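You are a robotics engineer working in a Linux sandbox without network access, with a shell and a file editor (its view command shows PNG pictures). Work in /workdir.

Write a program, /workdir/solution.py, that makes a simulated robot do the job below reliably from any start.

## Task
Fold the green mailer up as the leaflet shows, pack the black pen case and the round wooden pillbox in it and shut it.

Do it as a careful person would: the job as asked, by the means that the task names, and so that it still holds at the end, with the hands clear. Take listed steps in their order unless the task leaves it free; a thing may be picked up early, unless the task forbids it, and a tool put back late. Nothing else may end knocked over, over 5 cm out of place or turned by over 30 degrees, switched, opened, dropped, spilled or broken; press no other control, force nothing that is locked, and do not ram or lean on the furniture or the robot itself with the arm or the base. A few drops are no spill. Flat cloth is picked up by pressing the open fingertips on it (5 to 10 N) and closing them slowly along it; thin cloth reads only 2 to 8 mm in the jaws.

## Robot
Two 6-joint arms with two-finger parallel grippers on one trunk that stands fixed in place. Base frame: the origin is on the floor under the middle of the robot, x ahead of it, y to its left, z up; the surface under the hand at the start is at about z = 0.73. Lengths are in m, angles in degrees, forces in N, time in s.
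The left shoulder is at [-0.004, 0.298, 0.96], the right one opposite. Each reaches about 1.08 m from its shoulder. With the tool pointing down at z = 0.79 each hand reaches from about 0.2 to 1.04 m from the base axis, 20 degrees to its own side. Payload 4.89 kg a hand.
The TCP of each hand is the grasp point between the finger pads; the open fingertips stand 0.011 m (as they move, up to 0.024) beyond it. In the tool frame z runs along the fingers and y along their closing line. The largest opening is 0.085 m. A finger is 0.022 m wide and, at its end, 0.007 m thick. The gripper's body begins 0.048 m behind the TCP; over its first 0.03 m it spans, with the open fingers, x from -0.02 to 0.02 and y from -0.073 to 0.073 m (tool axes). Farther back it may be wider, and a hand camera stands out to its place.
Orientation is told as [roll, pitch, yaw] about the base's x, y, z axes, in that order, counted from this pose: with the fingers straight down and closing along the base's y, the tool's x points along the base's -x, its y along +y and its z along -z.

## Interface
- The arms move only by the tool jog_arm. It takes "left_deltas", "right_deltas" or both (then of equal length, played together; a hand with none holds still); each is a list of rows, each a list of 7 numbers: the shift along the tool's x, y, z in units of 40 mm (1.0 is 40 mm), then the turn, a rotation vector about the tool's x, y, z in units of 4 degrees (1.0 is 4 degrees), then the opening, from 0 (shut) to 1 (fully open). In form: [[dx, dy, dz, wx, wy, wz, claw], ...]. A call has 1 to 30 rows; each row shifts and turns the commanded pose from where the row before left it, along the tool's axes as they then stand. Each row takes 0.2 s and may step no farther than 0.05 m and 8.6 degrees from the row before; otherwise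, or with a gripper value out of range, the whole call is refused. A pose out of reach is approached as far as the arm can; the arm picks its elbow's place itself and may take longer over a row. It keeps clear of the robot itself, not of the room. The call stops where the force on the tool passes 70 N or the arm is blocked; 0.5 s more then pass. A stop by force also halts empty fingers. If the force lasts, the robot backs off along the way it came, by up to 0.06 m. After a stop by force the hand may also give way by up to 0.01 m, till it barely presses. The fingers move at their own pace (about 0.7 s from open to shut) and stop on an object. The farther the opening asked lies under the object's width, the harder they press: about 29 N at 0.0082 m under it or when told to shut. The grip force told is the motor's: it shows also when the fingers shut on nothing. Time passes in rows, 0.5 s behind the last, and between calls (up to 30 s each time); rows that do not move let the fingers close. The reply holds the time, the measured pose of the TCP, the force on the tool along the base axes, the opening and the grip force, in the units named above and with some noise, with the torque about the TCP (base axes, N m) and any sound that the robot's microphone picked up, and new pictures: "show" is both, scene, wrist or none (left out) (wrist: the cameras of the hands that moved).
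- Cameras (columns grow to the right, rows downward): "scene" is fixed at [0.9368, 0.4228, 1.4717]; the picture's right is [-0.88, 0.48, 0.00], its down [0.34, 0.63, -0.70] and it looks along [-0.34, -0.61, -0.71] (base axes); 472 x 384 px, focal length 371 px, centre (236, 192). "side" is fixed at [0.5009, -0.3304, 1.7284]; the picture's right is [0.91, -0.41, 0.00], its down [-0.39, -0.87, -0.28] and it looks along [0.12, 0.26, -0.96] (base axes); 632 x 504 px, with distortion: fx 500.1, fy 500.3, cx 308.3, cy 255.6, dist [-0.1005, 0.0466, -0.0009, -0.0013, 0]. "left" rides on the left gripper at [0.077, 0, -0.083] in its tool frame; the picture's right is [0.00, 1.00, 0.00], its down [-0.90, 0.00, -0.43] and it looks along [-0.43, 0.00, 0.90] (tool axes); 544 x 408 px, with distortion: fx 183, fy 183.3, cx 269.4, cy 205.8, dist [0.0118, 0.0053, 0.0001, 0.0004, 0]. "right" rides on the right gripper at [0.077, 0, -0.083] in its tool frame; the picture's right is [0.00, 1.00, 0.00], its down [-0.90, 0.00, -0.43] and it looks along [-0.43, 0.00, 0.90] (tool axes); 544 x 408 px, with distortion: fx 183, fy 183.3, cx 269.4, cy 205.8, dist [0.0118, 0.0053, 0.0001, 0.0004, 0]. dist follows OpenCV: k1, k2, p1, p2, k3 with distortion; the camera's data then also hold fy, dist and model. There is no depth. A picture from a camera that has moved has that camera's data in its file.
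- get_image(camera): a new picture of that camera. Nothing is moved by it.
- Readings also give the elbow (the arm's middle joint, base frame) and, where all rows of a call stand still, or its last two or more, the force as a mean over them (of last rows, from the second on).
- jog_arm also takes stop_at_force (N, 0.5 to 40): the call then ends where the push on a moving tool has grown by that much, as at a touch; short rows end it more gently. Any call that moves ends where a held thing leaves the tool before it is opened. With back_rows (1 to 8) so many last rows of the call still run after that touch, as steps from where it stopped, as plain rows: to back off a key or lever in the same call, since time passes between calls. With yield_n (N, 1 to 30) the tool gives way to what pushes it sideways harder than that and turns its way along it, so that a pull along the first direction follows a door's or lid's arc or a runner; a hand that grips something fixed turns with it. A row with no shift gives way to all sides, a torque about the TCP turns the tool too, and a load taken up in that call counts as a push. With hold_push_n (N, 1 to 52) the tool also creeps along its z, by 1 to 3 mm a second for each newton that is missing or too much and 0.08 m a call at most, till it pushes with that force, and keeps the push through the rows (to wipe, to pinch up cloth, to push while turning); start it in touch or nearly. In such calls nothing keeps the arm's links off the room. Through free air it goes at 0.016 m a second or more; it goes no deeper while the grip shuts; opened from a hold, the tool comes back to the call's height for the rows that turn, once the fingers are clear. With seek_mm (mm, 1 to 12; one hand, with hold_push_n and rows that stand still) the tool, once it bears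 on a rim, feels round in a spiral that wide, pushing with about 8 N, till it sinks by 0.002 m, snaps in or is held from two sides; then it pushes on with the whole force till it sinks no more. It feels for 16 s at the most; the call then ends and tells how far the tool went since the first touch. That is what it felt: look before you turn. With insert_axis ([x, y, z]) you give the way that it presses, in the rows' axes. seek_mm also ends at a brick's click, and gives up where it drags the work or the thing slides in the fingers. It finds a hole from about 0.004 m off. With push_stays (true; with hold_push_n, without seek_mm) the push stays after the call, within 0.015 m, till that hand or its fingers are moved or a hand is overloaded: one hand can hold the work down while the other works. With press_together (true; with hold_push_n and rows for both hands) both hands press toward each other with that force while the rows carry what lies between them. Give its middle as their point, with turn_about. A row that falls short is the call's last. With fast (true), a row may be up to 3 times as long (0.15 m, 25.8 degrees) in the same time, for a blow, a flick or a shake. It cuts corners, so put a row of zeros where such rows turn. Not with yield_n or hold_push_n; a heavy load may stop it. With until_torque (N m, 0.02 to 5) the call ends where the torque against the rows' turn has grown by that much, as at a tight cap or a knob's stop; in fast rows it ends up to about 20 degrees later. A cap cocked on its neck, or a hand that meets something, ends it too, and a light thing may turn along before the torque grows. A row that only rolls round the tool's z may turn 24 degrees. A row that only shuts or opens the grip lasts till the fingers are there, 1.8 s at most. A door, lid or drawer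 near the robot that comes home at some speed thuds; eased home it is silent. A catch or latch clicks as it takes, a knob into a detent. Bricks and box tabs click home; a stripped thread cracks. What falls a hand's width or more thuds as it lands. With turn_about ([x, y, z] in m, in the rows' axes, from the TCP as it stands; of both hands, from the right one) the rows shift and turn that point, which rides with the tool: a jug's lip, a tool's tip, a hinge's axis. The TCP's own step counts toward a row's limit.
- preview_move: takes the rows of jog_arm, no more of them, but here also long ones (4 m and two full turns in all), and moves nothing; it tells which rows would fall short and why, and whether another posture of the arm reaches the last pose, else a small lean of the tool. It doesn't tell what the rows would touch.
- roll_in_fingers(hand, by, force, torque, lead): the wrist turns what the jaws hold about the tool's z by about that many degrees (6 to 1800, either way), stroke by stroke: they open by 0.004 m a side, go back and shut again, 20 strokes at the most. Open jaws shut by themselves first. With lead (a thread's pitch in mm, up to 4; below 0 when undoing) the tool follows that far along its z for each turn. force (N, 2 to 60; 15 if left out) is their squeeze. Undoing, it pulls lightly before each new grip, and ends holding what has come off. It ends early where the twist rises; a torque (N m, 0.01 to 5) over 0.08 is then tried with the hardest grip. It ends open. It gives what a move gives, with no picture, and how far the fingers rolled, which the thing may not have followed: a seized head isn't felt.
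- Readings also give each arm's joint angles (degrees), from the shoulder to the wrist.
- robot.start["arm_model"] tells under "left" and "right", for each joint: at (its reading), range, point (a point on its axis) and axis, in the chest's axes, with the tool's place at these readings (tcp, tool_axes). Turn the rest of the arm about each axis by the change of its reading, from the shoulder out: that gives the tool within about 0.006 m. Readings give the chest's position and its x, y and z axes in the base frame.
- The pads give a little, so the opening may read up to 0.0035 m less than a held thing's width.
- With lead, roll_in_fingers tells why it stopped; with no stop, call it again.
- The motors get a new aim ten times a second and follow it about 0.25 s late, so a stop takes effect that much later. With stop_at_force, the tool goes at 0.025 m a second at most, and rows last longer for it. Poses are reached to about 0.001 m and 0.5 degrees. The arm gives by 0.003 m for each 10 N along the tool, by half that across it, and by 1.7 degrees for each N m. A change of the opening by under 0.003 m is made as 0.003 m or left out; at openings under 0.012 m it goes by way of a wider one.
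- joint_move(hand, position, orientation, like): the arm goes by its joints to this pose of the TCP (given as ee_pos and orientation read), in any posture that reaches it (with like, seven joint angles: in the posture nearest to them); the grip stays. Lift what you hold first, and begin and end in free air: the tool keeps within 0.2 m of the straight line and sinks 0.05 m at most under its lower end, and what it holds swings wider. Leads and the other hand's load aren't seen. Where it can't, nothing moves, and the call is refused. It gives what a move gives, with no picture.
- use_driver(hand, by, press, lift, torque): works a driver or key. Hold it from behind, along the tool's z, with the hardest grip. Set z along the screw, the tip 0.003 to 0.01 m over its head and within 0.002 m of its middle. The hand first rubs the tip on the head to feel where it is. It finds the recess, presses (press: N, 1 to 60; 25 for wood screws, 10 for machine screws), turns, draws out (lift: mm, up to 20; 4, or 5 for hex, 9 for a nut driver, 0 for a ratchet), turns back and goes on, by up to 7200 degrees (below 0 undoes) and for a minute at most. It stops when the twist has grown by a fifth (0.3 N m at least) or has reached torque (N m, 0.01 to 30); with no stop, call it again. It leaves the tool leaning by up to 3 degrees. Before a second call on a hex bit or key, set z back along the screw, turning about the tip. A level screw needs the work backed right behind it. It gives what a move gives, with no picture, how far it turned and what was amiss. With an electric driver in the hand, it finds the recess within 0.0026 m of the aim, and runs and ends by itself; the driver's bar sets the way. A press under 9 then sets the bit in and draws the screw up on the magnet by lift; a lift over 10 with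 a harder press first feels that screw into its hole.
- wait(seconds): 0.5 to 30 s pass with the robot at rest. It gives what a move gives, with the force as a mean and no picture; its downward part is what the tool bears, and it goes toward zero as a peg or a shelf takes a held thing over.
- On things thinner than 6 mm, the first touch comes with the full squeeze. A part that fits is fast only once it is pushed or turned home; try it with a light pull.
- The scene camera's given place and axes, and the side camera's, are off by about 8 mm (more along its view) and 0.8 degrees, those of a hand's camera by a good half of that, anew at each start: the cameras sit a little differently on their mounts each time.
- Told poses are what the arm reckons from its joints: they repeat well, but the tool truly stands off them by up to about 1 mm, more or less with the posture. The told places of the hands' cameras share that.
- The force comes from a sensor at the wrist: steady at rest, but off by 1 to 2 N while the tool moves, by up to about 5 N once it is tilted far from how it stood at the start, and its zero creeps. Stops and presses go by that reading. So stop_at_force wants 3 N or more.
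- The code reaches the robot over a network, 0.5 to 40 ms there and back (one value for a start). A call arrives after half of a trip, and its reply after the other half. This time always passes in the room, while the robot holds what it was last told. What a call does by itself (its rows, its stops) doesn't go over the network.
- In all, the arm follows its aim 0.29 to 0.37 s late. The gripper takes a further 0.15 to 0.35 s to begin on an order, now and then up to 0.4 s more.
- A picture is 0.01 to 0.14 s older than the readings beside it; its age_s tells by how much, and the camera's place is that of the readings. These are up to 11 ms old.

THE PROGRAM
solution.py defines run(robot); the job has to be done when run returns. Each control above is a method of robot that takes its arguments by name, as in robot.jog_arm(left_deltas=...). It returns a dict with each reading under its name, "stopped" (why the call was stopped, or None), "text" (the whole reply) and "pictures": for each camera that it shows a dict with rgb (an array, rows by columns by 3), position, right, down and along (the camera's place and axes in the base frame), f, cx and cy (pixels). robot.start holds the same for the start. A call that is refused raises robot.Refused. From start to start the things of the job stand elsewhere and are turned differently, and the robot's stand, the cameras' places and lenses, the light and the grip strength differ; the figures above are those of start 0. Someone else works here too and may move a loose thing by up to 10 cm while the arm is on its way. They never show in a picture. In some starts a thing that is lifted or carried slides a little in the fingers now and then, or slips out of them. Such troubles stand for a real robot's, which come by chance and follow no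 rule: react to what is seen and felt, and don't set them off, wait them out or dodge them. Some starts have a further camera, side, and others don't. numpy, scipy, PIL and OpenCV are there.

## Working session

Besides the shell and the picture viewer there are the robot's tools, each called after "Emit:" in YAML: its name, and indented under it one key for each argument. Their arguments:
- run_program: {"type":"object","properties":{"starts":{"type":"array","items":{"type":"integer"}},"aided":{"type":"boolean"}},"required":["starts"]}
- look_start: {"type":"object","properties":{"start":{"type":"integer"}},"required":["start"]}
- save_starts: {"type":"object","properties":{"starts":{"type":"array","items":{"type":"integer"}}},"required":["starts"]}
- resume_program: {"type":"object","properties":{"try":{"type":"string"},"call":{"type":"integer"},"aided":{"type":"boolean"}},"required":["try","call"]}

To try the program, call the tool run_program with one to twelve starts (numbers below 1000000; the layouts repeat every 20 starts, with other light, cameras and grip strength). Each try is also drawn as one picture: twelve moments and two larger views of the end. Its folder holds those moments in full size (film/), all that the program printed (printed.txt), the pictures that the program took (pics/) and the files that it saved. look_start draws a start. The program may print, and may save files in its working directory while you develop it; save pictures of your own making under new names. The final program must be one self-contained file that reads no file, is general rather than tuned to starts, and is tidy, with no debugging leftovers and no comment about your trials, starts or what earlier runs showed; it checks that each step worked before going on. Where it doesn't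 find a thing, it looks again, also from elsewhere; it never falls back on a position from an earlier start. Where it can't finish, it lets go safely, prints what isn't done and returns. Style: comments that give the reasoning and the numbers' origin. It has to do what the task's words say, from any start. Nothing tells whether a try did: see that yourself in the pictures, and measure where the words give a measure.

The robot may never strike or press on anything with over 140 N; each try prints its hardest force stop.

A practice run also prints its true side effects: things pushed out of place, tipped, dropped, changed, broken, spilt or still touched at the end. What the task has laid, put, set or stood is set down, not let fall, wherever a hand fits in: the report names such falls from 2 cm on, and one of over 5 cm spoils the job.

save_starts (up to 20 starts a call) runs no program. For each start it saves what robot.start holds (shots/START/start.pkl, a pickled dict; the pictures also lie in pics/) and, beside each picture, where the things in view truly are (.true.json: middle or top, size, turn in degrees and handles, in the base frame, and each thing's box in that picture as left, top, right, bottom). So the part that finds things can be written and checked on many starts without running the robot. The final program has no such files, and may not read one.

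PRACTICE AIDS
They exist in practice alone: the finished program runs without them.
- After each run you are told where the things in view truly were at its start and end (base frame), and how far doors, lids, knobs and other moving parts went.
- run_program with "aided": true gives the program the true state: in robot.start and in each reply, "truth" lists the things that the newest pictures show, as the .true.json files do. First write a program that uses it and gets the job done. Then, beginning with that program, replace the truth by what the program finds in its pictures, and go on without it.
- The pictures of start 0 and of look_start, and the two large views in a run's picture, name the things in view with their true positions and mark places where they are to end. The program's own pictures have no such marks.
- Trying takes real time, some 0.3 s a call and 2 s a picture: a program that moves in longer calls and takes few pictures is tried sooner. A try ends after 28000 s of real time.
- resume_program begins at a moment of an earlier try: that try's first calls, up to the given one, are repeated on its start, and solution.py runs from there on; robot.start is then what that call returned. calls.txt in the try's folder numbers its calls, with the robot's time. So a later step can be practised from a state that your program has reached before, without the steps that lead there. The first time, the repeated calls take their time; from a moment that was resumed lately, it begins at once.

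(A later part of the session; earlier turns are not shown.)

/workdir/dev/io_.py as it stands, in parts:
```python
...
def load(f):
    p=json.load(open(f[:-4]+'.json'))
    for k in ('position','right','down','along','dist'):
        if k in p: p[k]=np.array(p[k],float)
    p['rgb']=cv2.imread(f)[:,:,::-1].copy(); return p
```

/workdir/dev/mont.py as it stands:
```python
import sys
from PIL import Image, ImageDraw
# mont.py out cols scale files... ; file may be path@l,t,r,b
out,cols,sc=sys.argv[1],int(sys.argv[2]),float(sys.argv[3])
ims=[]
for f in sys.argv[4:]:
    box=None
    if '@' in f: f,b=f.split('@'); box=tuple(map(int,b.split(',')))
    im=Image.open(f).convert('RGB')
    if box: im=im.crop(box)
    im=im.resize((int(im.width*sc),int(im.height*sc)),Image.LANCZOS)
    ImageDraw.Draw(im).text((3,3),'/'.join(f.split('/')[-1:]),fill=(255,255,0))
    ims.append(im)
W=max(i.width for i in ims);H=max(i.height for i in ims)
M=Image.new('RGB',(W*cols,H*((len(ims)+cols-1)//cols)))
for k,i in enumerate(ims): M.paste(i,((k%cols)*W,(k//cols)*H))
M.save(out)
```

```bash
cd /workdir; for r in 020 028 029 030 033; do echo == $r; cat runs/${r}_*/printed.txt | cut -c1-230; done
```

```text
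== 020
[] t=0 ([0.522, -0.023, 0.731], -88.0, 0)  FL [0. 0. 0.] FR [0. 0. 0.]
[drag] t=6 ([0.537, 0.026, 0.732], -90.0, 0)  FL [ 0.3  0.3 -0.6] FR [-0.5  0.2 -0.1]
[drag] t=9 ([0.538, 0.032, 0.732], -90.0, 0)  FL [-0.9  0.7 -0.3] FR [-0.2  0.   0. ]
press -1 21.6
[prebend] t=20 ([0.587, 0.031, 0.787], -90.0, 81) B=81 F=5 FL [-0.  -3.6 21.2] FR [-0.3 -2.6  0.7]
[prebent] t=27 ([0.554, 0.031, 0.77], -90.0, 42) B=42 F=1 FL [-0.2 -3.8 21.7] FR [-1.  -0.6  0.5]
[rocked] t=30 ([0.554, 0.031, 0.738], -90.0, 7) B=38 F=31 FL [-0.4 -1.  -0.5] FR [-1.  -0.3  2.9]
press -1 23.4
[held] t=34 ([0.555, 0.031, 0.731], -89.0, 0) B=37 F=12 FL [-7.8  4.1 23.9] FR [-0.9 -0.1  0.1]
[front 60] t=36 ([0.556, 0.031, 0.731], -89.0, 0) B=37 F=58 FL [-2.8 -5.2 23.3] FR [ 0.9 -3.4 -3.2]
3.2
press -1 26.1
[front 148] t=49 ([0.556, 0.031, 0.731], -88.0, 0) B=37 F=140 feL=-4 feR=-4 FL [ 0.9 -2.8 25.1] FR [-1.1 -6.2 10.6]
[front 148] t=61 ([0.557, 0.031, 0.731], -88.0, 0) B=37 F=142 feL=-12 feR=-12 FL [ 1.  -3.  25.4] FR [-1.8 -3.9  7.8]
[front rest] t=64 ([0.557, 0.031, 0.732], -88.0, 0) B=37 F=84 FL [ 0.8 -3.1 25.7] FR [-0.4 -0.4 -0.2]
STOP None
time_s: 67.3
left_ee_pos: [0.5525, 0.2202, 0.7495]
left_orientation: [-0.2, -14.9, -88.8]
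left_wrist_force: [-3.2, -1.1, 25.1]
left_ft_torque: [0.07, 0.17, 0.17]
left_opening: 0.0733
left_grip_force: 10.7
left_joint angles: [0.4, 29.7, 0.0, 122.5, 152.3, 75.1, -88.5]
left_elbow: [0.27, 0.412, 1.3289
failed stop
== 028
[r150 o=31.3] t=184 ([0.573, 0.033, 0.731], -89.0, 0) B=86 F=88 beL=90 beR=86 feL=93 feR=93 inL=47 lid=1 outL=90 topL=98 FL [ 0.9 -1.6  2.2] FR [ 0.4 -1.9  7.6]
[deep o=15.1] t=186 ([0.574, 0.031, 0.731], -89.0, 0) B=86 F=88 beL=90 beR=86 feL=90 feR=93 inL=111 outL=90 topL=69 topR=1 FL [-9.4 -0.1 10.9] FR [ 2.2 -1.   7.2]
[rot o=9.2] t=188 ([0.573, 0.032, 0.732], -89.0, 0) B=86 F=88 beL=90 beR=86 feL=90 feR=93 inL=112 outL=90 topL=68 topR=1 FL [-2.2  0.4 -3.2] FR [ 1.6 -2.2  7.4]
  >> heard: click, click
[down o=9.2] t=190 ([0.573, 0.032, 0.731], -89.0, 0) B=86 F=88 beL=90 beR=86 feL=90 feR=93 inL=99 outL=90 topL=81 topR=1 FL [-7.9 -6.9 34.3] FR [0.8 0.6 4.6]
[free o=0.0] t=194 ([0.573, 0.033, 0.732], -89.0, 0) B=88 F=88 beL=90 beR=86 feL=90 feR=93 inL=98 lid=1 outL=90 topL=82 FL [-0.9  0.1 -0.1] FR [-0.7  0.   5.8]
[strip o=0.0] t=196 ([0.573, 0.033, 0.731], -89.0, 0) B=88 F=88 beL=90 beR=86 feL=90 feR=93 inL=86 lid=1 outL=90 topL=94 FL [ 0.2 -8.8 36.1] FR [-1.2  1.4  5.1]
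[left o=0.0] t=198 ([0.573, 0.033, 0.732], -89.0, 0) B=88 F=88 beR=86 feL=90 feR=93 inL=86 outL=90 topL=93 topR=1 FL [-0.2  0.1  0. ] FR [ 0.2 -0.5  7. ]
[] t=201 ([0.573, 0.033, 0.732], -89.0, 0) B=88 F=88 beR=86 feL=90 feR=93 inL=86 outL=90 topL=93 topR=1 FL [ 0.2  0.8 -0.3] FR [-0.3  1.5  6.3]
grip 2.7 25.1 [-0.  -0.2 -0.8]
[tilted] t=208 ([0.578, 0.033, 0.753], -89.0, 21) B=88 F=89 beR=86 feL=90 feR=93 inL=86 lid=1 outL=90 topL=93 topR=1 FL [-0.  -0.1 -1.6] FR [-0.9 -0.1 -0.2]
[hooked] t=212 ([0.577, 0.034, 0.753], -89.0, 21) B=88 F=89 feL=90 feR=93 inL=86 inR=8 outL=90 outR=9 topL=93 topR=8 FL [-2.3 -1.  -1.7] FR [ 2.8  0.2 -0.6]
[lowered] t=214 ([0.574, 0.033, 0.733], -88.0, 1) B=88 F=89 feL=90 feR=93 inL=86 inR=9 outL=90 outR=17 topL=93 topR=10 FL [-0.4  0.8  5.5] FR [ 0.8 -1.  -1. ]
[side up] t=216 ([0.574, 0.033, 0.733], -89.0, 1) F=89 beL=90 beR=90 feL=90 feR=93 inL=86 inR=10 outL=90 outR=90 topL=93 topR=12 FL [-1.4 -0.4  6.6] FR [ 2.  -0.6 -0.7]
[side rest] t=222 ([0.573, 0.032, 0.733], -89.0, 1) B=88 F=89 beL=90 feR=93 inL=86 inR=1 outL=90 topL=93 topR=1 FL [-1.6 -0.6  7.5] FR [-0.9 -1.1 -1.3]
[r150 o=31.5] t=228 ([0.573, 0.033, 0.732], -89.0, 0) B=88 F=88 beL=90 feR=93 inL=86 inR=46 outL=90 outR=90 topL=93 topR=99 FL [-1.4 -0.2  6.6] FR [-1.9 -1.   2.5]
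[deep o=15.1] t=230 ([0.574, 0.034, 0.731], -89.0, 0) B=88 F=88 beL=90 feR=90 inL=86 inR=112 outL=90 outR=90 topL=93 topR=68 FL [-4.8 -0.4  5.8] FR [ 9.6 -0.4 10. ]
[rot o=9.2] t=232 ([0.573, 0.033, 0.732], -89.0, 0) B=88 F=88 beL=90 feR=90 inL=86 inR=112 outL=90 outR=90 topL=93 topR=68 FL [-3.8 -1.3  6.4] FR [ 0.2  0.7 -2.3]
  >> heard: click, click
[down o=9.2] t=234 ([0.573, 0.033, 0.731], -89.0, 0) B=88 F=88 beL=90 feR=90 inL=86 inR=99 outL=90 outR=90 topL=93 topR=81 FL [-3.1  1.4  4.5] FR [ 7.1 -8.  34.1]
[free o=0.0] t=238 ([0.573, 0.033, 0.732], -89.0, 1) B=89 F=89 beL=90 feR=90 inL=86 inR=98 outL=90 outR=90 topL=93 topR=81 FL [-0.9 -0.4  6.3] FR [-0.2 -0.5  0.5]
[strip o=0.0] t=240 ([0.573, 0.033, 0.731], -89.0, 0) B=89 F=88 beL=90 feR=90 inL=86 inR=86 outL=90 outR=90 topL=93 topR=94 FL [-0.9  1.7  4.6] FR [ 0.7 -6.2 36. ]
[left o=0.0] t=242 ([0.573, 0.032, 0.732], -89.0, 1) B=89 F=89 beL=90 feR=90 inL=86 inR=86 outL=90 outR=90 topL=93 topR=93 FL [-3.  -0.5  6.7] FR [-0.9 -0.2 -0.5]
== 029
[wing 95] t=246 ([0.573, 0.033, 0.735], -89.0, 4) F=91 beL=90 beR=90 feL=90 feR=90 inL=86 inR=86 outL=90 outR=90 topL=93 topR=93 wingR=96 FL [-2.  -1.5  5.9] FR [ 2.3 -0.  -0.7]
[wing max] t=248 ([0.575, 0.033, 0.732], -88.0, 0) F=88 beL=90 beR=90 feL=90 inL=86 inR=86 lid=-2 outL=90 topL=93 topR=93 wingR=161 FL [-0.7  0.6  5. ] FR [ 1.  -2.2 -0.4]
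[wing rest] t=253 ([0.573, 0.033, 0.732], -89.0, 1) B=89 F=89 beL=90 feL=90 feR=90 inL=86 lid=-2 outL=90 topL=93 topR=93 wingR=90 FL [-1.8 -1.   7.3] FR [-1.3 -1.3 -1.3]
[] t=256 ([0.573, 0.033, 0.732], -89.0, 1) B=89 F=89 beL=90 feL=90 feR=90 inL=86 lid=-1 outL=90 topL=93 topR=93 wingR=90 FL [-0.4 -0.3  5.1] FR [-0.8  0.3 -0.6]
grip 3.2 25.5 [-0.8  0.7 -0.6]
[wing 95] t=269 ([0.573, 0.033, 0.732], -89.0, 0) F=89 feL=90 inL=86 inR=86 outL=90 outR=90 topL=93 topR=93 wingL=94 wingR=90 FL [-2.6  0.4 -1. ] FR [ 0.1 -0.9  5.5]
[wing max] t=271 ([0.574, 0.032, 0.732], -90.0, 0) F=89 feR=90 inL=86 inR=86 lid=-3 outL=90 outR=90 topL=93 topR=93 wingL=159 wingR=90 FL [-2.1 -1.1 -1. ] FR [ 0.4 -0.4  5.8]
[wing rest] t=276 ([0.573, 0.032, 0.732], -89.0, 0) B=89 F=89 inL=86 inR=86 lid=-1 outL=90 outR=90 topL=93 topR=93 wingL=89 wingR=90 FL [-1.2 -0.1 -1.3] FR [ 0.6 -1.6  6.2]
[flap held 3.2] t=281 ([0.573, 0.032, 0.732], -89.0, 1) B=89 F=89 inL=86 inR=86 outL=90 outR=90 topL=93 topR=93 wingL=89 wingR=90 FL [-0.1  1.9 -0.4] FR [ 0.8 -3.7  6.8]
[flap -15 30] t=282 ([0.574, 0.032, 0.731], -89.0, 0) B=86 F=88 flap=25 inL=86 inR=86 lid=-7 outL=90 outR=90 topL=93 topR=93 wingL=89 wingR=90 FL [ 1.  -2.5  0.7] FR [0.3 0.8 5.3]
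[flap -30 65] t=284 ([0.574, 0.032, 0.731], -89.0, 0) B=85 F=88 flap=59 inL=86 inR=86 lid=-19 outL=90 outR=90 topL=93 topR=93 wingL=89 wingR=90 FL [-1.2 -1.4  4.2] FR [0.  1.2 5.5]
[flap -45 105] t=286 ([0.574, 0.032, 0.731], -89.0, 0) B=87 F=88 beL=90 flap=101 inL=86 inR=86 lid=-38 outR=90 topL=93 topR=93 wingL=89 wingR=90 FL [-0.7  0.6  4.6] FR [ 0.2 -0.6  5.8]
[flap rest] t=292 ([0.573, 0.032, 0.732], -89.0, 1) B=90 F=89 flap=57 inL=86 inR=86 lid=-19 outL=90 outR=90 topL=93 topR=93 wingL=89 wingR=90 FL [-1.4 -0.1 -1.7] FR [ 1.  -0.9  5.9]
== 030
rim [-1.5  0.3  8.4]
[] t=299 ([0.573, 0.032, 0.731], -89.0, 0) F=89 beL=90 feL=90 feR=90 inL=86 inR=86 outL=90 outR=90 topL=93 topR=93 wingL=89 wingR=90 FL [-0.7  1.2  7.3] FR [-0.8  0.9 -0.5]
grip 35.3 29.7
[pen over] t=312 ([0.573, 0.032, 0.731], -89.0, 0) B=90 F=89 beL=90 beR=90 feL=90 feR=90 inL=86 inR=86 lid=-19 outL=90 outR=90 topL=93 topR=93 wingL=89 wingR=90 FL [-1.5 -1.   7.8] FR [ 0.   0.  -0.1]
STOP stopped in row 7 (right hand): the force on the tool changed by as much as was asked; the commanded pose now lies on the row's line, as far along as t
  >> stopped in row 7 (right hand): the force on the tool changed by as much as was asked; the commanded pose now lies on the row's line, as far along as the tool got
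[ 3.8 -0.2  9.9]
[pen down] t=317 ([0.573, 0.032, 0.731], -89.0, 0) B=90 F=89 feL=90 flap=57 inL=86 inR=86 lid=-19 outL=90 outR=90 topL=93 topR=93 wingL=89 wingR=90 FL [-1.2 -0.2 -0.2] FR [-0.1  0.  -0.7]
[] t=317 ([0.573, 0.032, 0.731], -89.0, 0) B=90 F=89 feL=90 flap=57 inL=86 inR=86 lid=-19 outL=90 topL=93 topR=93 wingL=89 wingR=90 FL [-0.2  1.2 -0.2] FR [ 0.   0.1 -0.7]
[ 3.  -1.1 12. ]
[pushed] t=323 ([0.577, 0.032, 0.731], -89.0, 0) B=90 F=89 feL=90 flap=54 inL=86 inR=86 lid=-19 outL=90 outR=90 topL=93 topR=93 wingL=89 wingR=90 FL [-0.2 -0.2 -0.6] FR [-0.4 -0.1 -0.5]
[ 2.6 33.  12. ] -88.0
grip 51.7 29.7
STOP stopped in row 6 (right hand): the force on the tool changed by as much as was asked; the commanded pose now lies on the row's line, as far along as t
  >> stopped in row 6 (right hand): the force on the tool changed by as much as was asked; the commanded pose now lies on the row's line, as far along as the tool got
[  5.3 -16.3   8.8]
[pill down] t=338 ([0.577, 0.031, 0.731], -89.0, 0) B=90 F=89 flap=54 inL=86 inR=86 lid=-19 outL=90 outR=90 topL=93 topR=93 wingL=89 wingR=90 FL [-1.3 -0.1 -0.4] FR [-0.1  0.3  0.2]
[  4.7 -17.1  13. ]
[close (20, 72)] t=343 ([0.571, 0.031, 0.731], -90.0, 0) B=91 F=89 flap=74 inL=86 inR=86 lid=17 outL=90 outR=90 topL=93 topR=93 wingL=89 wingR=90 FL [-0.7 -1.3 -0.6] FR [-1.1 -0.1  2.8]
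[close (48, 105)] t=345 ([0.581, 0.031, 0.731], -89.0, 0) B=91 F=89 flap=92 inL=86 inR=86 lid=45 outL=90 outR=90 topL=93 topR=93 wingL=89 wingR=90 FL [-0.5 -0.8 -0.5] FR [-0.1 -1.7  2.9]
[close (55, 117)] t=346 ([0.589, 0.031, 0.731], -89.0, 0) B=91 F=89 flap=91 inL=86 inR=86 lid=50 outL=90 outR=90 topL=93 topR=93 wingL=89 wingR=90 FL [-0.7 -1.  -0.7] FR [-0.3 -1.4  2.8]
[close (68, 108)] t=348 ([0.59, 0.031, 0.731], -89.0, 0) B=91 F=89 flap=88 inL=86 inR=86 lid=57 outL=90 outR=90 topL=93 topR=93 wingL=89 wingR=90 FL [-0.6 -1.  -0.7] FR [ 0.1 -0.9  1.6]
[tucked] t=349 ([0.59, 0.031, 0.731], -89.0, 0) B=91 F=89 flap=57 inL=86 inR=86 lid=26 outL=90 outR=90 topL=93 topR=93 wingL=89 wingR=90 FL [-0.3 -1.  -0.6] FR [-0.7 -0.1 -0.7]
[86] t=352 ([0.614, 0.033, 0.731], -88.0, 0) B=90 F=90 flap=84 inL=86 inR=86 lid=43 outL=90 outR=90 topL=93 topR=93 wingL=89 wingR=90 FL [-0.8 -0.3 -0.7] FR [-0.8 -0.9  1.8]
[pressed] t=354 ([0.615, 0.033, 0.731], -89.0, 0) B=90 F=90 flap=88 inL=86 inR=86 lid=48 outL=90 outR=90 topL=93 topR=93 wingL=89 wingR=90 FL [-0.8 -0.7 -0.7] FR [-0.4 -0.7  1.7]
[released] t=358 ([0.616, 0.033, 0.731], -89.0, 0) B=90 F=90 flap=57 inL=86 inR=86 lid=27 outL=90 outR=90 topL=93 topR=93 wingL=89 wingR=90 FL [-0.4 -0.1 -0.8] FR [-0.5  0.3  0.3]
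[end] t=370 ([0.616, 0.033, 0.731], -89.0, 0) B=90 F=90 flap=57 inL=86 inR=86 lid=27 outL=90 outR=90 topL=93 topR=93 wingL=89 wingR=90 FL [-0.8  0.1 -0.7] FR [-0.4 -0.2  0.2]
== 033
[] t=338 ([0.577, 0.031, 0.731], -89.0, 0) B=90 F=89 flap=54 inL=86 inR=86 lid=-19 outL=90 outR=90 topL=93 topR=93 wingL=89 wingR=90 FL [-0.1  1.3 -0.4] FR [0.3 0.1 0.2]
[close (65, 115)] t=349 ([0.578, 0.031, 0.731], -89.0, 0) B=91 F=89 feL=90 feR=90 flap=112 inL=86 inR=86 lid=62 outL=90 outR=90 topL=93 topR=93 wingL=89 wingR=90 FL [-1.  -2.5 13.7] FR [-0.9 -2.1  2.4]
[tucked] t=351 ([0.577, 0.031, 0.731], -89.0, 0) B=91 F=89 feL=90 feR=90 flap=102 inL=86 inR=86 lid=72 outL=90 outR=90 topL=93 topR=93 wingL=89 wingR=90 FL [-0.7 -2.6 13.5] FR [-0.4  0.7  2.4]
[87] t=352 ([0.577, 0.031, 0.731], -89.0, 0) B=91 F=89 feL=90 feR=90 flap=94 inL=86 inR=86 lid=85 outL=90 outR=90 topL=93 topR=93 wingL=89 wingR=90 FL [-0.8 -2.5 13.5] FR [-1.   0.9  2.7]
[pressed] t=354 ([0.577, 0.031, 0.731], -89.0, 0) B=91 F=89 feR=90 flap=88 inL=86 inR=86 lid=91 outL=90 outR=90 topL=93 topR=93 wingL=89 wingR=90 FL [-1.  -2.4 13.4] FR [0.6 1.8 7.7]
[released] t=359 None B=91 F=89 feR=90 flap=88 inL=86 inR=86 lid=91 outL=90 outR=90 topL=93 topR=93 wingL=89 wingR=90 FL [-1.2 -2.4 13.5] FR [-0.4 -0.1 -0.6]
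[end] t=371 None B=91 F=89 flap=88 inL=86 inR=86 lid=91 outL=90 outR=90 topL=93 topR=93 wingL=89 wingR=90 FL [-0.5 -0.4 -0.7] FR [-0.4 -1.  -0.1]
```

```bash
cd /workdir; python - <<'P'
import glob,json,pickle,numpy as np
for s in range(20):
    T={}
    for f in glob.glob(f'shots/{s}/pics/*.true.json'):
        d=json.load(open(f)); d=d if isinstance(d,list) else d['things']
        for t in d: T[t['name']]=t
    st=pickle.load(open(f'shots/{s}/start.pkl','rb'))
    m=T['green mailer'];p=T['black pen case'];q=T['round wooden pillbox']
    oth=[(n,t.get('centre'),t.get('size'),t.get('yaw')) for n,t in T.items() if 'mailer' not in n and n not in('black pen case','round wooden pillbox')]
    print(s,list(st['pictures']),'M',m['centre'][:2],m['yaw'],'pen',p['centre'][:2],p['yaw'],p['size'],'pill',q['centre'][:2],q['size'],oth, st['left_ee_pos'], st['right_ee_pos'])
P
ls runs/033_start17 runs/033_start17/film; tail -5 runs/033_start17/calls.txt
```

```text
0 ['scene', 'right', 'left', 'side'] M [0.566, -0.071] -107.0 pen [0.668, -0.344] -121.0 [0.135, 0.036, 0.019] pill [0.546, -0.381] [0.051, 0.051, 0.02] [] [0.5608, 0.0053, 1.0371] [0.4643, -0.4099, 1.0683]
1 ['scene', 'right', 'left', 'side'] M [0.697, -0.063] 176.0 pen [0.505, -0.467] -96.0 [0.135, 0.036, 0.019] pill [0.667, -0.46] [0.051, 0.051, 0.02] [('steel bush', [0.645, 0.345, 0.744], [0.014, 0.014, 0.012], -90.0), ('knurled brass nut', [0.59, 0.295, 0.745], [0.024, 0.024, 0.014], -90.0), ('black spacer', [0.7, 0.295, 0.747], [0.015, 0.015, 0.018], -90.0), ('small peg board', [0.645, 0.32, 0.737], [0.09, 0.15, 0.014], -90.0)] [0.6361, 0.1023, 1.0339] [0.6005, -0.4419, 1.0586]
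2 ['scene', 'right', 'left', 'side'] M [0.699, -0.071] -31.0 pen [0.695, -0.374] -97.0 [0.135, 0.036, 0.019] pill [0.594, -0.267] [0.051, 0.051, 0.02] [] [0.6653, 0.0818, 0.9805] [0.4406, -0.3459, 1.0006]
3 ['scene', 'right', 'left', 'side'] M [0.682, 0.003] -78.0 pen [0.892, -0.365] 115.0 [0.135, 0.036, 0.019] pill [0.627, -0.365] [0.051, 0.051, 0.02] [] [0.5576, 0.0567, 1.0719] [0.5498, -0.3075, 1.0564]
4 ['scene', 'right', 'left', 'side'] M [0.569, -0.199] -63.0 pen [0.813, -0.378] 23.0 [0.135, 0.036, 0.019] pill [0.555, -0.476] [0.051, 0.051, 0.02] [] [0.5554, -0.0721, 1.0627] [0.4248, -0.4343, 1.0191]
5 ['scene', 'right', 'left', 'side'] M [0.612, -0.078] -101.0 pen [0.65, -0.495] -54.0 [0.135, 0.036, 0.019] pill [0.71, -0.34] [0.051, 0.051, 0.02] [] [0.5586, 0.0498, 1.0568] [0.6187, -0.4548, 1.0268]
6 ['scene', 'right', 'left', 'side'] M [0.54, -0.033] -73.0 pen [0.713, -0.317] 153.0 [0.135, 0.036, 0.019] pill [0.552, -0.315] [0.051, 0.051, 0.02] [] [0.5496, 0.1119, 0.9767] [0.5801, -0.4078, 1.03]
7 ['scene', 'right', 'left', 'side'] M [0.674, -0.064] -65.0 pen [0.768, -0.421] 27.0 [0.135, 0.036, 0.019] pill [0.585, -0.366] [0.051, 0.051, 0.02] [] [0.5568, 0.061, 1.0454] [0.6361, -0.4284, 0.9635]
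8 ['scene', 'right', 'left', 'side'] M [0.634, 0.042] -90.0 pen [0.559, -0.399] -18.0 [0.135, 0.036, 0.019] pill [0.591, -0.289] [0.051, 0.051, 0.02] [('knurled brass nut', [0.59, 0.395, 0.745], [0.024, 0.024, 0.014], -90.0), ('steel bush', [0.645, 0.395, 0.744], [0.014, 0.014, 0.012], -90.0)] [0.5403, 0.1493, 0.9887] [0.5355, -0.3718, 1.0644]
9 ['scene', 'right', 'left', 'side'] M [0.7, -0.048] -90.0 pen [0.842, -0.389] -108.0 [0.135, 0.036, 0.019] pill [0.737, -0.339] [0.051, 0.051, 0.02] [('knurled brass nut', [0.69, 0.395, 0.745], [0.024, 0.024, 0.014], -90.0), ('steel bush', [0.745, 0.395, 0.744], [0.014, 0.014, 0.012], -90.0)] [0.5947, 0.1612, 0.9976] [0.5909, -0.4222, 1.014]
10 ['scene', 'right', 'left', 'side'] M [0.726, -0.144] 59.0 pen [0.769, -0.45] -36.0 [0.135, 0.036, 0.019] pill [0.594, -0.505] [0.051, 0.051, 0.02] [('knurled brass nut', [0.59, 0.295, 0.745], [0.024, 0.024, 0.014], -90.0), ('steel bush', [0.645, 0.295, 0.744], [0.014, 0.014, 0.012], -90.0)] [0.5582, 0.0501, 1.0428] [0.5888, -0.5249, 0.9879]
11 ['scene', 'right', 'left', 'side'] M [0.597, -0.074] -65.0 pen [0.827, -0.278] 99.0 [0.135, 0.036, 0.019] pill [0.58, -0.359] [0.051, 0.051, 0.02] [('knurled brass nut', [0.59, 0.295, 0.745], [0.024, 0.024, 0.014], -90.0)] [0.5554, 0.0762, 1.0413] [0.5809, -0.443, 0.991]
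12 ['scene', 'right', 'left', 'side'] M [0.686, 0.01] -73.0 pen [0.626, -0.337] 101.0 [0.135, 0.036, 0.019] pill [0.77, -0.306] [0.051, 0.051, 0.02] [('knurled brass nut', [0.69, 0.395, 0.745], [0.024, 0.024, 0.014], -90.0)] [0.5829, 0.1257, 1.0403] [0.5168, -0.3908, 0.9801]
13 ['scene', 'right', 'left', 'side'] M [0.545, -0.043] -90.0 pen [0.693, -0.341] -120.0 [0.135, 0.036, 0.019] pill [0.553, -0.364] [0.051, 0.051, 0.02] [] [0.6458, 0.0416, 0.9799] [0.4297, -0.3597, 0.9809]
14 ['scene', 'right', 'left', 'side'] M [0.694, -0.112] -3.0 pen [0.644, -0.308] 159.0 [0.135, 0.036, 0.019] pill [0.567, -0.422] [0.051, 0.051, 0.02] [] [0.5596, 0.0308, 1.0716] [0.5427, -0.3882, 1.0143]
15 ['scene', 'right', 'left', 'side'] M [0.665, 0.049] -148.0 pen [0.755, -0.333] -87.0 [0.135, 0.036, 0.019] pill [0.639, -0.383] [0.051, 0.051, 0.02] [('knurled brass nut', [0.64, 0.395, 0.745], [0.024, 0.024, 0.014], -90.0)] [0.5471, 0.1231, 0.9653] [0.4448, -0.3414, 0.9808]
16 ['scene', 'right', 'left', 'side'] M [0.61, -0.019] -99.0 pen [0.714, -0.312] -116.0 [0.135, 0.036, 0.019] pill [0.512, -0.319] [0.051, 0.051, 0.02] [] [0.6205, 0.0985, 1.0264] [0.5585, -0.3293, 1.0154]
17 ['scene', 'right', 'left', 'side'] M [0.522, -0.023] -88.0 pen [0.785, -0.282] 151.0 [0.135, 0.036, 0.019] pill [0.658, -0.239] [0.051, 0.051, 0.02] [] [0.5573, 0.0635, 1.019] [0.4327, -0.357, 1.0575]
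18 ['scene', 'right', 'left', 'side'] M [0.74, 0.266] 84.0 pen [0.912, -0.005] 162.0 [0.135, 0.036, 0.019] pill [0.97, 0.078] [0.051, 0.051, 0.02] [] [0.5286, 0.3289, 1.0602] [0.5469, -0.1231, 1.0518]
19 ['scene', 'right', 'left', 'side'] M [0.457, 0.058] -53.0 pen [0.642, -0.31] 152.0 [0.135, 0.036, 0.019] pill [0.524, -0.277] [0.051, 0.051, 0.02] [('black spacer', [0.55, 0.395, 0.747], [0.015, 0.015, 0.018], -90.0), ('steel bush', [0.495, 0.395, 0.744], [0.014, 0.014, 0.012], -90.0)] [0.6594, 0.1827, 1.0009] [0.6757, -0.3903, 1.0705]
runs/033_start17:
calls.txt
film
film.png
pics
printed.txt
solution.py

runs/033_start17/film:
00_335s.png
01_338s.png
02_338s.png
03_349s.png
04_351s.png
05_353s.png
06_353s.png
07_354s.png
08_359s.png
09_371s.png
10_371s.png
11_371s.png
293 371.2 s wait
294 371.2 s get_image
295 371.2 s get_image
296 371.2 s get_image
297 371.2 s get_image
```

```bash
cd /workdir; python dev/mont.py /tmp/a.png 4 0.85 $(for s in 0 1 2 4 6 7 8 9 11 13 14 15 16 17 18 19; do ls shots/$s/pics/*scene.png; done)
```

```text
(no output)
```

View /tmp/a.png

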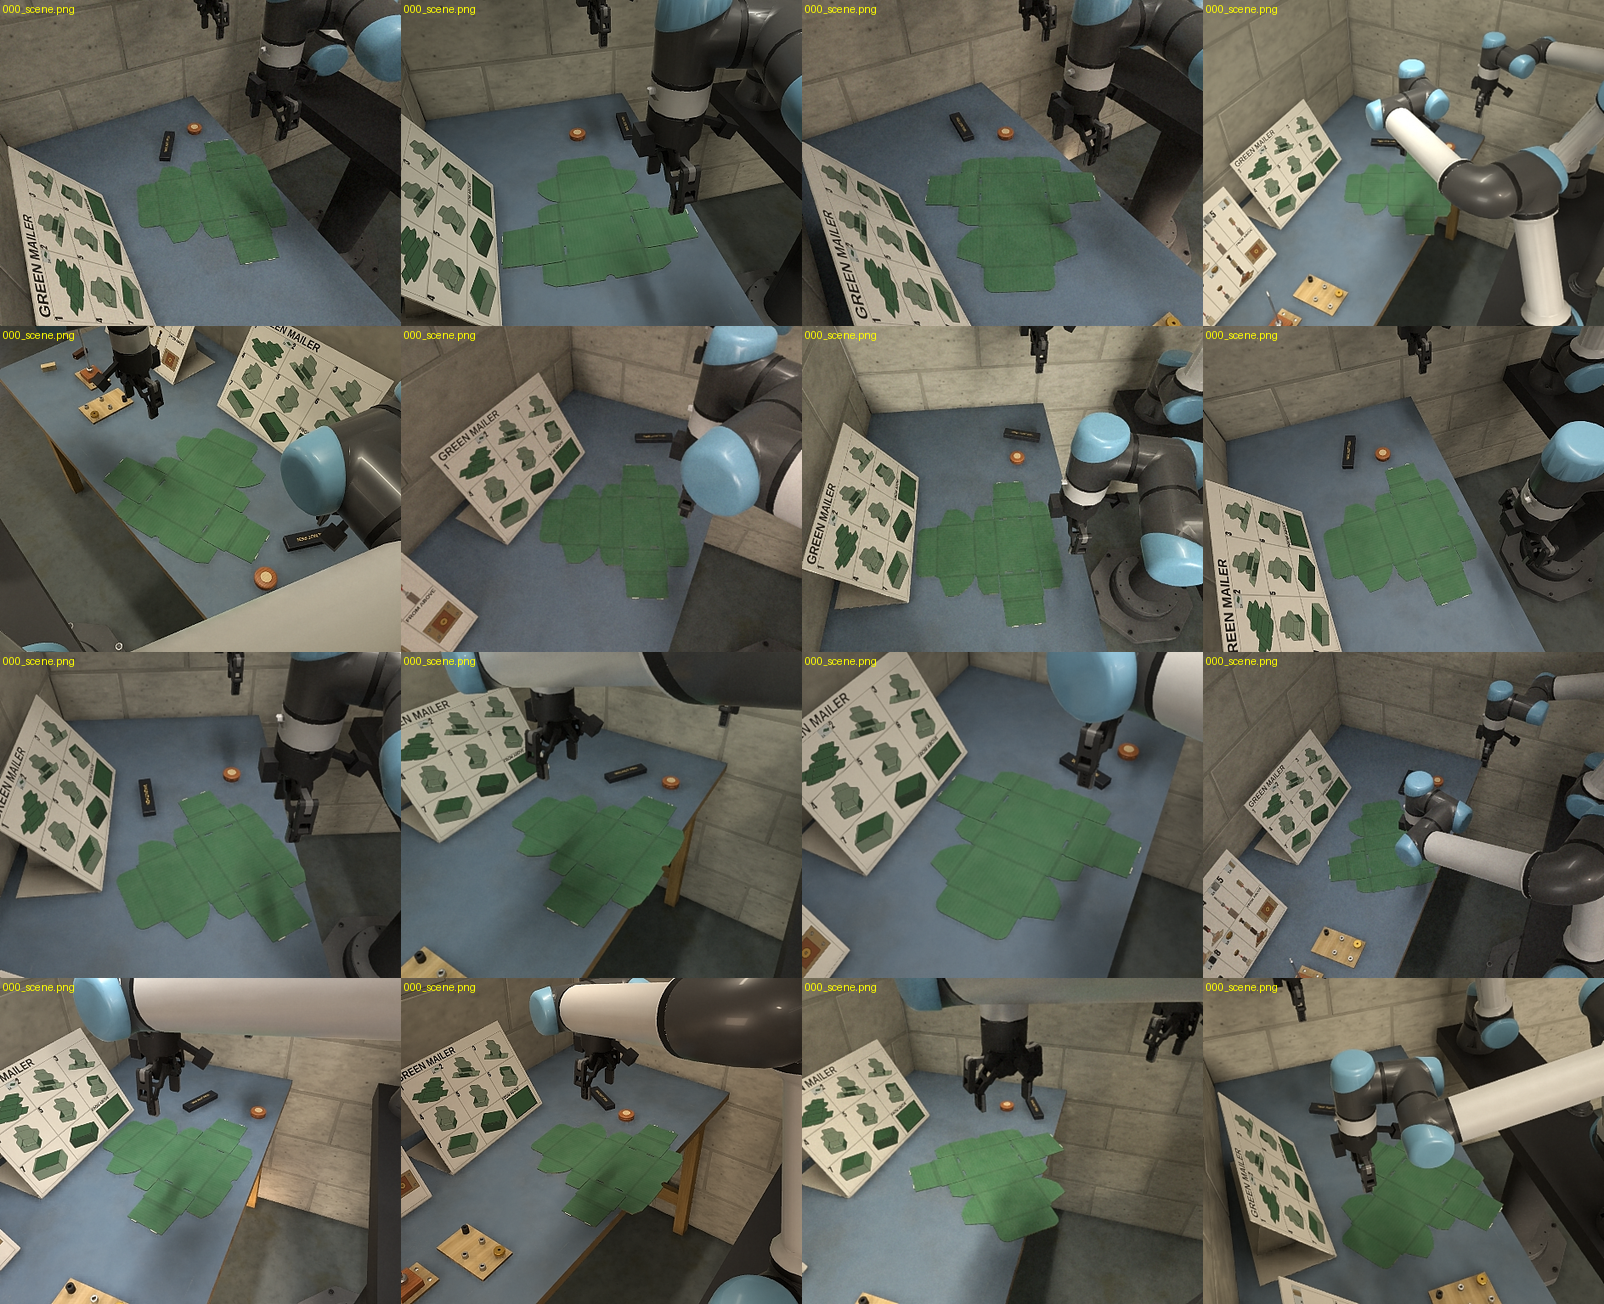

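```bash
cd /workdir; python - <<'P'
import pickle,numpy as np
for s in (0,7,18,19):
    st=pickle.load(open(f'shots/{s}/start.pkl','rb')); print(st['chest position'],st['chest axes'][0])
m=st['arm_model']['right']
for k in m: print(k,m[k])
print(list(st))
P
diff <(sed -n '/^def prebend/,/^def ears/p' runs/020_start17/solution.py) <(sed -n '/^def prebend/,/^def ears/p' dev/x4.py); for r in 021 022 023; do head -14 runs/${r}_*/printed.txt | cut -c1-170; echo; done; sed -n '/^def main/,$p' runs/02[1-8]_start17/solution.py | cut -c1-220 | grep -v RESUME | head -40
```

```text
[0.0001, -0.0, 0.9599] [1.0, 0.0004, 0.0]
[-0.0001, 0.0001, 0.9599] [1.0, 0.0, 0.0]
[0.0001, -0.0, 0.96] [1.0, 0.0, 0.0]
[-0.0001, -0.0001, 0.9601] [1.0, 0.0, 0.0]
at [-9.81, 15.53, 0.0, 82.81, 98.31, 89.93, -9.79]
range [[-170.0, 170.0], [-95.0, 112.0], [0.0, 0.0], [2.0, 164.0], [-66.0, 273.0], [-170.0, 170.0], [-175.0, 175.0]]
point [[0.06, -0.42, 0.0], [0.0835, -0.284, 0.0], [0.0835, -0.284, 0.0], [0.1733, -0.4325, 0.4095], [0.5555, -0.4986, 0.3527], [0.5771, -0.3734, 0.3527], [0.6757, -0.3904, 0.2527]]
axis [[0.0, 0.0, 1.0], [0.1704, 0.9854, 0.0], [0.0, 0.0, 0.0], [0.1704, 0.9854, 0.0], [-0.1704, -0.9854, 0.0], [-0.9854, 0.1704, 0.0003], [-0.0001, 0.0013, -1.0]]
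slides [False, False, False, False, False, False, False]
tcp [0.6756, -0.3902, 0.1106]
tool_axes [[-1.0, 0.0004, 0.0001], [0.0004, 1.0, 0.0013], [-0.0001, 0.0013, -1.0]]
['stopped', 'text', 'time_s', 'left_ee_pos', 'left_orientation', 'left_wrist_force', 'left_ft_torque', 'left_opening', 'left_grip_force', 'left_joint angles', 'left_elbow', 'right_ee_pos', 'right_orientation', 'right_wrist_force', 'right_ft_torque', 'right_opening', 'right_grip_force', 'right_joint angles', 'right_elbow', 'chest position', 'chest axes', 'pictures', 'arm_model']
8c8
<     go(H,box,RIGHT,*[front_lift(x,HINGE,163) for x in rng(20,0,5)],front_hook(-112,-28))
---
>     go(H,box,RIGHT,*[front_hook(-17-105*cos(x),-39+105*sin(x)) for x in rng(46,4,7)])
19c19
<     go(H,box,RIGHT,*[G(a) for a in rng(67,123,8)],*[front_press(123)]*2,*[front_press(a) for a in rng(129,149,5)]); truth(H,'front 148',box=box); H.wait(12)
---
>     go(H,box,RIGHT,*[G(a) for a in rng(67,123,8)],*[front_press(123)]*2,*[front_press(a) for a in rng(129,154,5)]); truth(H,'front 148',box=box); H.wait(12)
22c22
< LID=[(a,None,0) for a in rng(22,92,7)]+[(102,208,6),(112,205,15),(122,170,22),(128,110,22),(134,60,18),(141,54,11),(148,52,5)]
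---
> LID=[(a,None,np.interp(a,[45,80],[-6,0])) for a in rng(27,92,6.5)]+[(102,208,6),(112,205,15),(122,170,22),(128,110,22),(134,60,18),(141,54,11),(148,52,5)]
25c25
<     go(H,box,RIGHT,((30,0,190),lean(0,0,60)),((0,p[1],190),a),(p,a)); truth(H,'behind flap',box=box)
---
>     go(H,box,RIGHT,((170,0,120),lean(20,0,50)),((180,200,p[2]),a),((130,p[1],p[2]),a),(p,a)); truth(H,'behind flap',box=box)
31c31
<     lift_off(H,box,LEFT,120)
---
>     H.move({LEFT:[(*H.aim[LEFT][:2],85)]}); lift_off(H,box,LEFT,120)
press -1 21.2
[prebend] t=19 ([0.587, 0.031, 0.787], -90.0, 81) B=81 F=5 FL [ 0.3 -3.9 20.1] FR [ 0.1 -2.4 -0.5]
[prebent] t=26 ([0.553, 0.031, 0.77], -90.0, 42) B=41 F=1 FL [ 0.1 -3.7 20.5] FR [-0.9 -1.   0.4]
[rocked] t=29 ([0.542, 0.031, 0.731], -90.0, 0) B=38 F=1 FL [ 0.6 -1.1 -0.2] FR [-0.5 -0.7  0.4]
press -1 21.7
[held] t=34 ([0.542, 0.031, 0.731], -90.0, 0) B=38 F=1 FL [-5.5  1.8 21.4] FR [-1.4  0.4  0. ]
[front 60] t=36 ([0.544, 0.032, 0.731], -89.0, 0) B=38 F=57 FL [-1.2 -2.2 20.8] FR [-1.5 -4.  -2.8]
3.2
press -1 25.4
[front 148] t=48 ([0.544, 0.032, 0.731], -89.0, 0) B=38 F=141 feL=-6 feR=-6 FL [ 1.3 -1.9 24.9] FR [ 0.3 -6.6 16.1]
[front 148] t=60 ([0.544, 0.032, 0.731], -89.0, 0) B=38 F=145 feL=-19 feR=-19 FL [ 1.3 -2.3 25.3] FR [-0.5 -1.5  9.8]
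[front rest] t=64 ([0.544, 0.032, 0.732], -89.0, 0) B=38 F=86 feL=-8 feR=-8 FL [ 1.4 -2.1 25.5] FR [-0.5 -0.6 -0.3]
[behind flap] t=69 ([0.544, 0.032, 0.732], -89.0, 0) F=86 feL=-8 FL [ 0.9 -2.4 25.5] FR [-0.4 -0.9 -0.4]
[back 92] t=73 ([0.544, 0.032, 0.733], -89.0, 1) B=88 F=86 feL=-8 flap=2 lid=7 FL [ 1.6 -2.5 25.7] FR [-0.5 -0.2  0.1]

[walls] t=97 ([0.543, 0.032, 0.732], -89.0, 0) B=85 F=86 beL=-8 feL=-7 lid=1 FL [ 0.1 -0.1 -1.1] FR [-0.7  0.7  0. ]
grip 2.7 25.4 [-0.3 -0.3 -0.1]
[moved] t=101 ([0.573, 0.033, 0.732], -89.0, 0) B=83 F=87 beL=-8 feL=-7 feR=-7 FL [-0.1  0.  -0.9] FR [-1.1 -0.7 -0.4]
[ear max] t=108 ([0.573, 0.033, 0.732], -89.0, 0) B=74 F=87 beL=-8 beR=154 feL=-7 feR=-7 topR=1 FL [-1.1  0.1 -0.7] FR [-0.4 -1.7  0.4]
[ear rest] t=113 ([0.573, 0.033, 0.732], -89.0, 0) B=74 F=87 beL=-8 beR=86 feL=-7 feR=-7 topR=1 FL [-0.9  0.4 -0.8] FR [-1.5 -2.1 -0.9]
[ear max] t=118 ([0.573, 0.033, 0.732], -89.0, 0) B=74 F=87 beL=-8 beR=86 feL=-7 feR=167 topR=1 FL [-1.9 -1.5 -0.7] FR [-0.2  1.   0.2]
[ear rest] t=123 ([0.573, 0.033, 0.732], -89.0, 0) B=74 F=87 beL=-8 beR=86 feL=-7 feR=94 topR=1 FL [-1.2 -0.5 -0.9] FR [-1.2 -0.8 -0.8]
grip 2.7 25.6 [-1.   0.2  0.8]
[ear max] t=139 ([0.573, 0.032, 0.732], -89.0, 0) B=74 F=87 beL=156 beR=86 feL=-7 feR=94 topR=1 FL [-2.6 -0.2 -0.4] FR [-0.1 -0.1 -0.2]
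[ear rest] t=144 ([0.573, 0.033, 0.732], -89.0, 0) B=73 F=87 beL=87 beR=86 feL=-7 feR=94 topR=1 FL [-0.9 -0.8 -1.2] FR [-0.  -0.7 -0.4]
[ear max] t=150 ([0.572, 0.033, 0.732], -89.0, 0) B=73 F=87 beL=86 beR=86 feL=166 feR=94 topR=1 FL [-1.3  0.6 -0.2] FR [ 0.5 -0.3  0.2]
[ear rest] t=154 ([0.573, 0.033, 0.732], -89.0, 0) B=73 F=87 beL=86 beR=86 feL=93 feR=93 topR=1 FL [ 0.6 -0.8 -0.6] FR [-0.2 -0.1  0. ]
[ears] t=154 ([0.573, 0.033, 0.732], -89.0, 0) B=73 F=87 beL=86 beR=86 feL=93 feR=93 topR=1 FL [ 0.6 -0.8 -0.6] FR [-0.2 -0.1  0. ]

[tilted] t=156 ([0.578, 0.033, 0.753], -89.0, 22) B=73 F=88 beL=86 beR=86 feL=93 feR=93 topR=1 FL [ 0.6 -0.5 -1.1] FR [-0.6 -0.4 -0.3]
[hooked] t=158 ([0.577, 0.032, 0.753], -89.0, 22) B=73 F=88 beL=86 beR=86 feL=93 feR=93 inL=7 outL=9 topL=8 topR=1 FL [-3.5  0.1 -0.7] FR [ 2.4 -0.1 -0.1]
[lowered] t=160 ([0.574, 0.032, 0.731], -89.0, 0) B=73 F=88 beL=86 beR=86 feL=93 feR=93 inL=8 outL=18 topL=9 topR=1 FL [-1.6 -1.2 -0.4] FR [0.8 0.2 4.9]
[side up] t=163 ([0.574, 0.032, 0.732], -89.0, 0) F=88 beL=91 beR=86 feL=93 feR=93 inL=10 outL=90 topL=12 topR=1 FL [-2.  -0.7 -1. ] FR [ 1.2 -0.5  5.6]
[side rest] t=168 ([0.573, 0.033, 0.732], -89.0, 0) B=73 F=88 beR=86 feL=93 feR=93 inL=1 topL=1 topR=1 FL [-0.6 -0.3 -0.8] FR [ 0.6 -0.7  5.8]
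[B pushed] t=173 ([0.572, 0.033, 0.736], -89.0, 5) B=92 F=92 beR=86 feL=93 feR=93 lid=9 topR=1 FL [-0.5  0.9 -1.4] FR [ 0.2 -3.   6.2]
[B rest] t=176 ([0.573, 0.033, 0.732], -89.0, 0) B=86 F=88 beL=87 beR=86 feL=93 feR=93 lid=1 topR=1 FL [-0.3 -0.2 -0.1] FR [-0.8 -0.5  6. ]
[r0] t=179 ([0.573, 0.033, 0.732], -89.0, 0) B=86 F=88 beL=89 beR=86 feL=93 feR=93 inL=3 outL=89 topL=4 topR=1 FL [-1.5 -0.5 -0.7] FR [-0.5 -1.1  6.8]
[r60] t=181 ([0.573, 0.033, 0.732], -89.0, 0) B=85 F=88 beL=91 beR=86 feL=93 feR=93 inL=13 lid=1 outL=90 topL=43 topR=1 FL [-1.4  0.6  0.9] FR [-0.3 -1.1  6.7]
[r90] t=183 ([0.573, 0.033, 0.731], -89.0, 0) B=85 F=88 beR=86 feL=93 feR=93 inL=12 lid=1 outL=90 topL=71 topR=1 FL [-1.5 -0.6  1.2] FR [-0.4 -0.8  6.6]
STOP stopped in row 5 (left hand): the held thing left the tool; the commanded pose is now the measured one
['time_s: 185.2', 'right_ee_pos: [0.516, -0.0312, 0.7909]', 'right_orientation: [-2.2, -11.9, 91.7]', 'right_wrist_force: [-1.1, 0.3, 0.8]', 'right_ft_torque: [-0.09, -0.
failed stop

def main(H):
    box=restore(H)
    box=prebend(H,box); ckpt(H,box,'prebend')
    front(H,box); ckpt(H,box,'front')
    box=back(H,box); ckpt(H,box,'back')
    take_wall(H,box,LEFT,87,x=58)
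    box=Frame(box.origin[0]+30,*box.origin[1:],box.yaw)
    go(H,box,LEFT,wall_grip(87,x=58),step=15); truth(H,'moved',box=box); ckpt(H,box,'moved')
    ears(H,box,RIGHT,87,87)
    go(H,box,RIGHT,((130,-50,130),lean(12,-6,90)))
    take_wall(H,box,RIGHT,87,x=58); leave_wall(H,box,LEFT,87,x=58)
    ears(H,box,LEFT,87,87)
    truth(H,'ears',box=box,cams=ALL); ckpt(H,box,'ears')

import math

import cv2
import numpy as np
from scipy.optimize import least_squares
from scipy.spatial.transform import Rotation

LEFT, RIGHT = -1, 1                     # a side is also the sign of X there
NAME = {LEFT: "left", RIGHT: "right"}
DOWN = np.diag([-1.0, 1.0, -1.0])       # tool axes at orientation [0, 0, 0]
UP = np.array([0.0, 0.0, 1.0])


class Failed(Exception):
    """A step did not work and cannot be mended."""


def sin(deg):
    return np.sin(np.radians(deg))


def cos(deg):
    return np.cos(np.radians(deg))


def turn(x, y, z):
```

```bash
cd /workdir; for r in 024 026 027 028 029 030 033; do echo "== $r"; sed -n '/^def main/,$p' runs/${r}_start17/solution.py | cut -c1-200 | grep -v RESUME; done; sed -n 15,22p runs/021_start17/printed.txt | cut -c1-170; python dev/mont.py /tmp/a.png 4 0.62 runs/021_start17/film/0[0-7]*.png runs/028_start17/film/0[2468]*.png; ls runs/021_start17/pics | head -50 | tr '\n' ' '
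```

```text
== 024
def main(H):
    box=restore(H)
    roll_side(H,box,LEFT); ckpt(H,box,'rolled')

== 026
def main(H):
    box=restore(H); side=LEFT
    def T(t,c=('side',)): truth(H,t+f' o={H.opening(side):.1f}',box=box,cams=c)
    def P(x,z,out,w): return ((x,-8,z),lean(out,-4),w)
    H.aim[LEFT]=box.pose(LEFT,np.array((86,-8,14.)),lean(0,-4),40)
    go(H,box,side,P(86,85,0,40),P(86,85,0,0),P(86,85,0,0)); T('above',ALL)
    for z in (70,67,64,61,58):
        go(H,box,side,P(86,z,0,0),step=3); T(f'z{z}')
    print(H.reply['text'],H.reply.keys())
    go(H,box,side,P(86,85,0,0)); T('off')
    go(H,box,side,P(140,120,10,0)); T('look',ALL)

== 027
def main(H):
    box=restore(H); side=LEFT; box=Frame(573,31.5,730,box.yaw)
    def T(t,c=('side',)): truth(H,t+f' o={H.opening(side):.1f}',box=box,cams=c)
    def P(x,z,out,w): return ((x,-8,z),lean(out,-4),w)
    H.aim[LEFT]=(*H.measured(LEFT),40)
    go(H,box,side,P(90,26,0,40),*[P(90,26,0,0)]*4); T('pinch')
    for z in (22,18,14,10,6):
        go(H,box,side,P(90,z,0,0),step=3); T(f'z{z}')
    for w in (8,10,12,15,30):
        go(H,box,side,P(90,6,0,w),P(90,6,0,w)); T(f'w{w}')

== 028
def main(H):
    box=restore(H)
    roll_side(H,box,LEFT); ckpt(H,box,'rolled')
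    go(H,box,LEFT,((130,-50,130),lean(12,-2,90)))
    box=true_box(H)
    take_wall(H,box,LEFT,88,x=58); go(H,box,RIGHT,wall_grip(88,x=58)); leave_wall(H,box,RIGHT,88,x=58)
    lift_side(H,box,RIGHT); ckpt(H,box,'lifted2')
    roll_side(H,box,RIGHT); ckpt(H,box,'rolled2')

== 029
def main(H):
    box=restore(H)
    wing(H,box,RIGHT)
    go(H,box,RIGHT,((130,-50,150),lean(30,-2,90)))
    box=true_box(H)
    take_wall(H,box,RIGHT,88,**HOLD); go(H,box,LEFT,wall_grip(88,x=58)); leave_wall(H,box,LEFT,88,x=58)
    go(H,box,RIGHT,up(wall_grip(88,**HOLD),-3))
    wing(H,box,LEFT); ckpt(H,box,'wings')
    flap(H,box,LEFT); ckpt(H,box,'flap')

== 030
def main(H):
    box=restore(H)
    hold_rim(H,box,LEFT); go(H,box,RIGHT,wall_grip(88,**HOLD)); leave_wall(H,box,RIGHT,88,**HOLD)
    pack(H,box); ckpt(H,box,'packed')
    close(H,box)

== 033
def main(H):
    restore(H); box=true_box(H)
    go(H,box,LEFT,rim_press(-6),rim_press(8),step=4)
    close(H,box)

[back 148] t=76 ([0.544, 0.032, 0.731], -89.0, 0) B=141 F=86 beL=-6 beR=-6 feL=-8 flap=1 lid=2 FL [ 1.3 -2.3 25.1] FR [-0.2  4.  14.2]
[back rest] t=94 ([0.543, 0.032, 0.732], -89.0, 0) B=85 F=86 beL=-8 feL=-7 lid=1 FL [ 1.1 -2.2 25.5] FR [-0.8 -0.8 -0.7]
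STOP stopped in row 4 (left hand): the held thing left the tool; the commanded pose is now the measured one
['time_s: 97.2', 'right_ee_pos: [0.5227, -0.1245, 1.0235]', 'right_orientation: [15.0, 0.1, -0.1]', 'right_wrist_force: [-0.7, 0.7, 0.0]', 'right_ft_torque: [-0.09, -0.07
failed stop
014_scene.json 014_scene.png 019_side.json 019_side.png 020_scene.json 020_scene.png 024_side.json 024_side.png 025_scene.json 025_scene.png 028_side.json 028_side.png 029_scene.json 029_scene.png 032_side.json 032_side.png 033_scene.json 033_scene.png 035_side.json 035_side.png 036_scene.json 036_scene.png 044_side.json 044_side.png 045_scene.json 045_scene.png 048_right.json 048_right.png 049_side.json 049_side.png 051_side.json 051_side.png 052_scene.json 052_scene.png 055_side.json 055_side.png 056_scene.json 056_scene.png 058_side.json 058_side.png 059_scene.json 059_scene.png 060_left.json 060_left.png 061_right.json 061_right.png 063_side.json 063_side.png 064_scene.json 064_scene.png 
```

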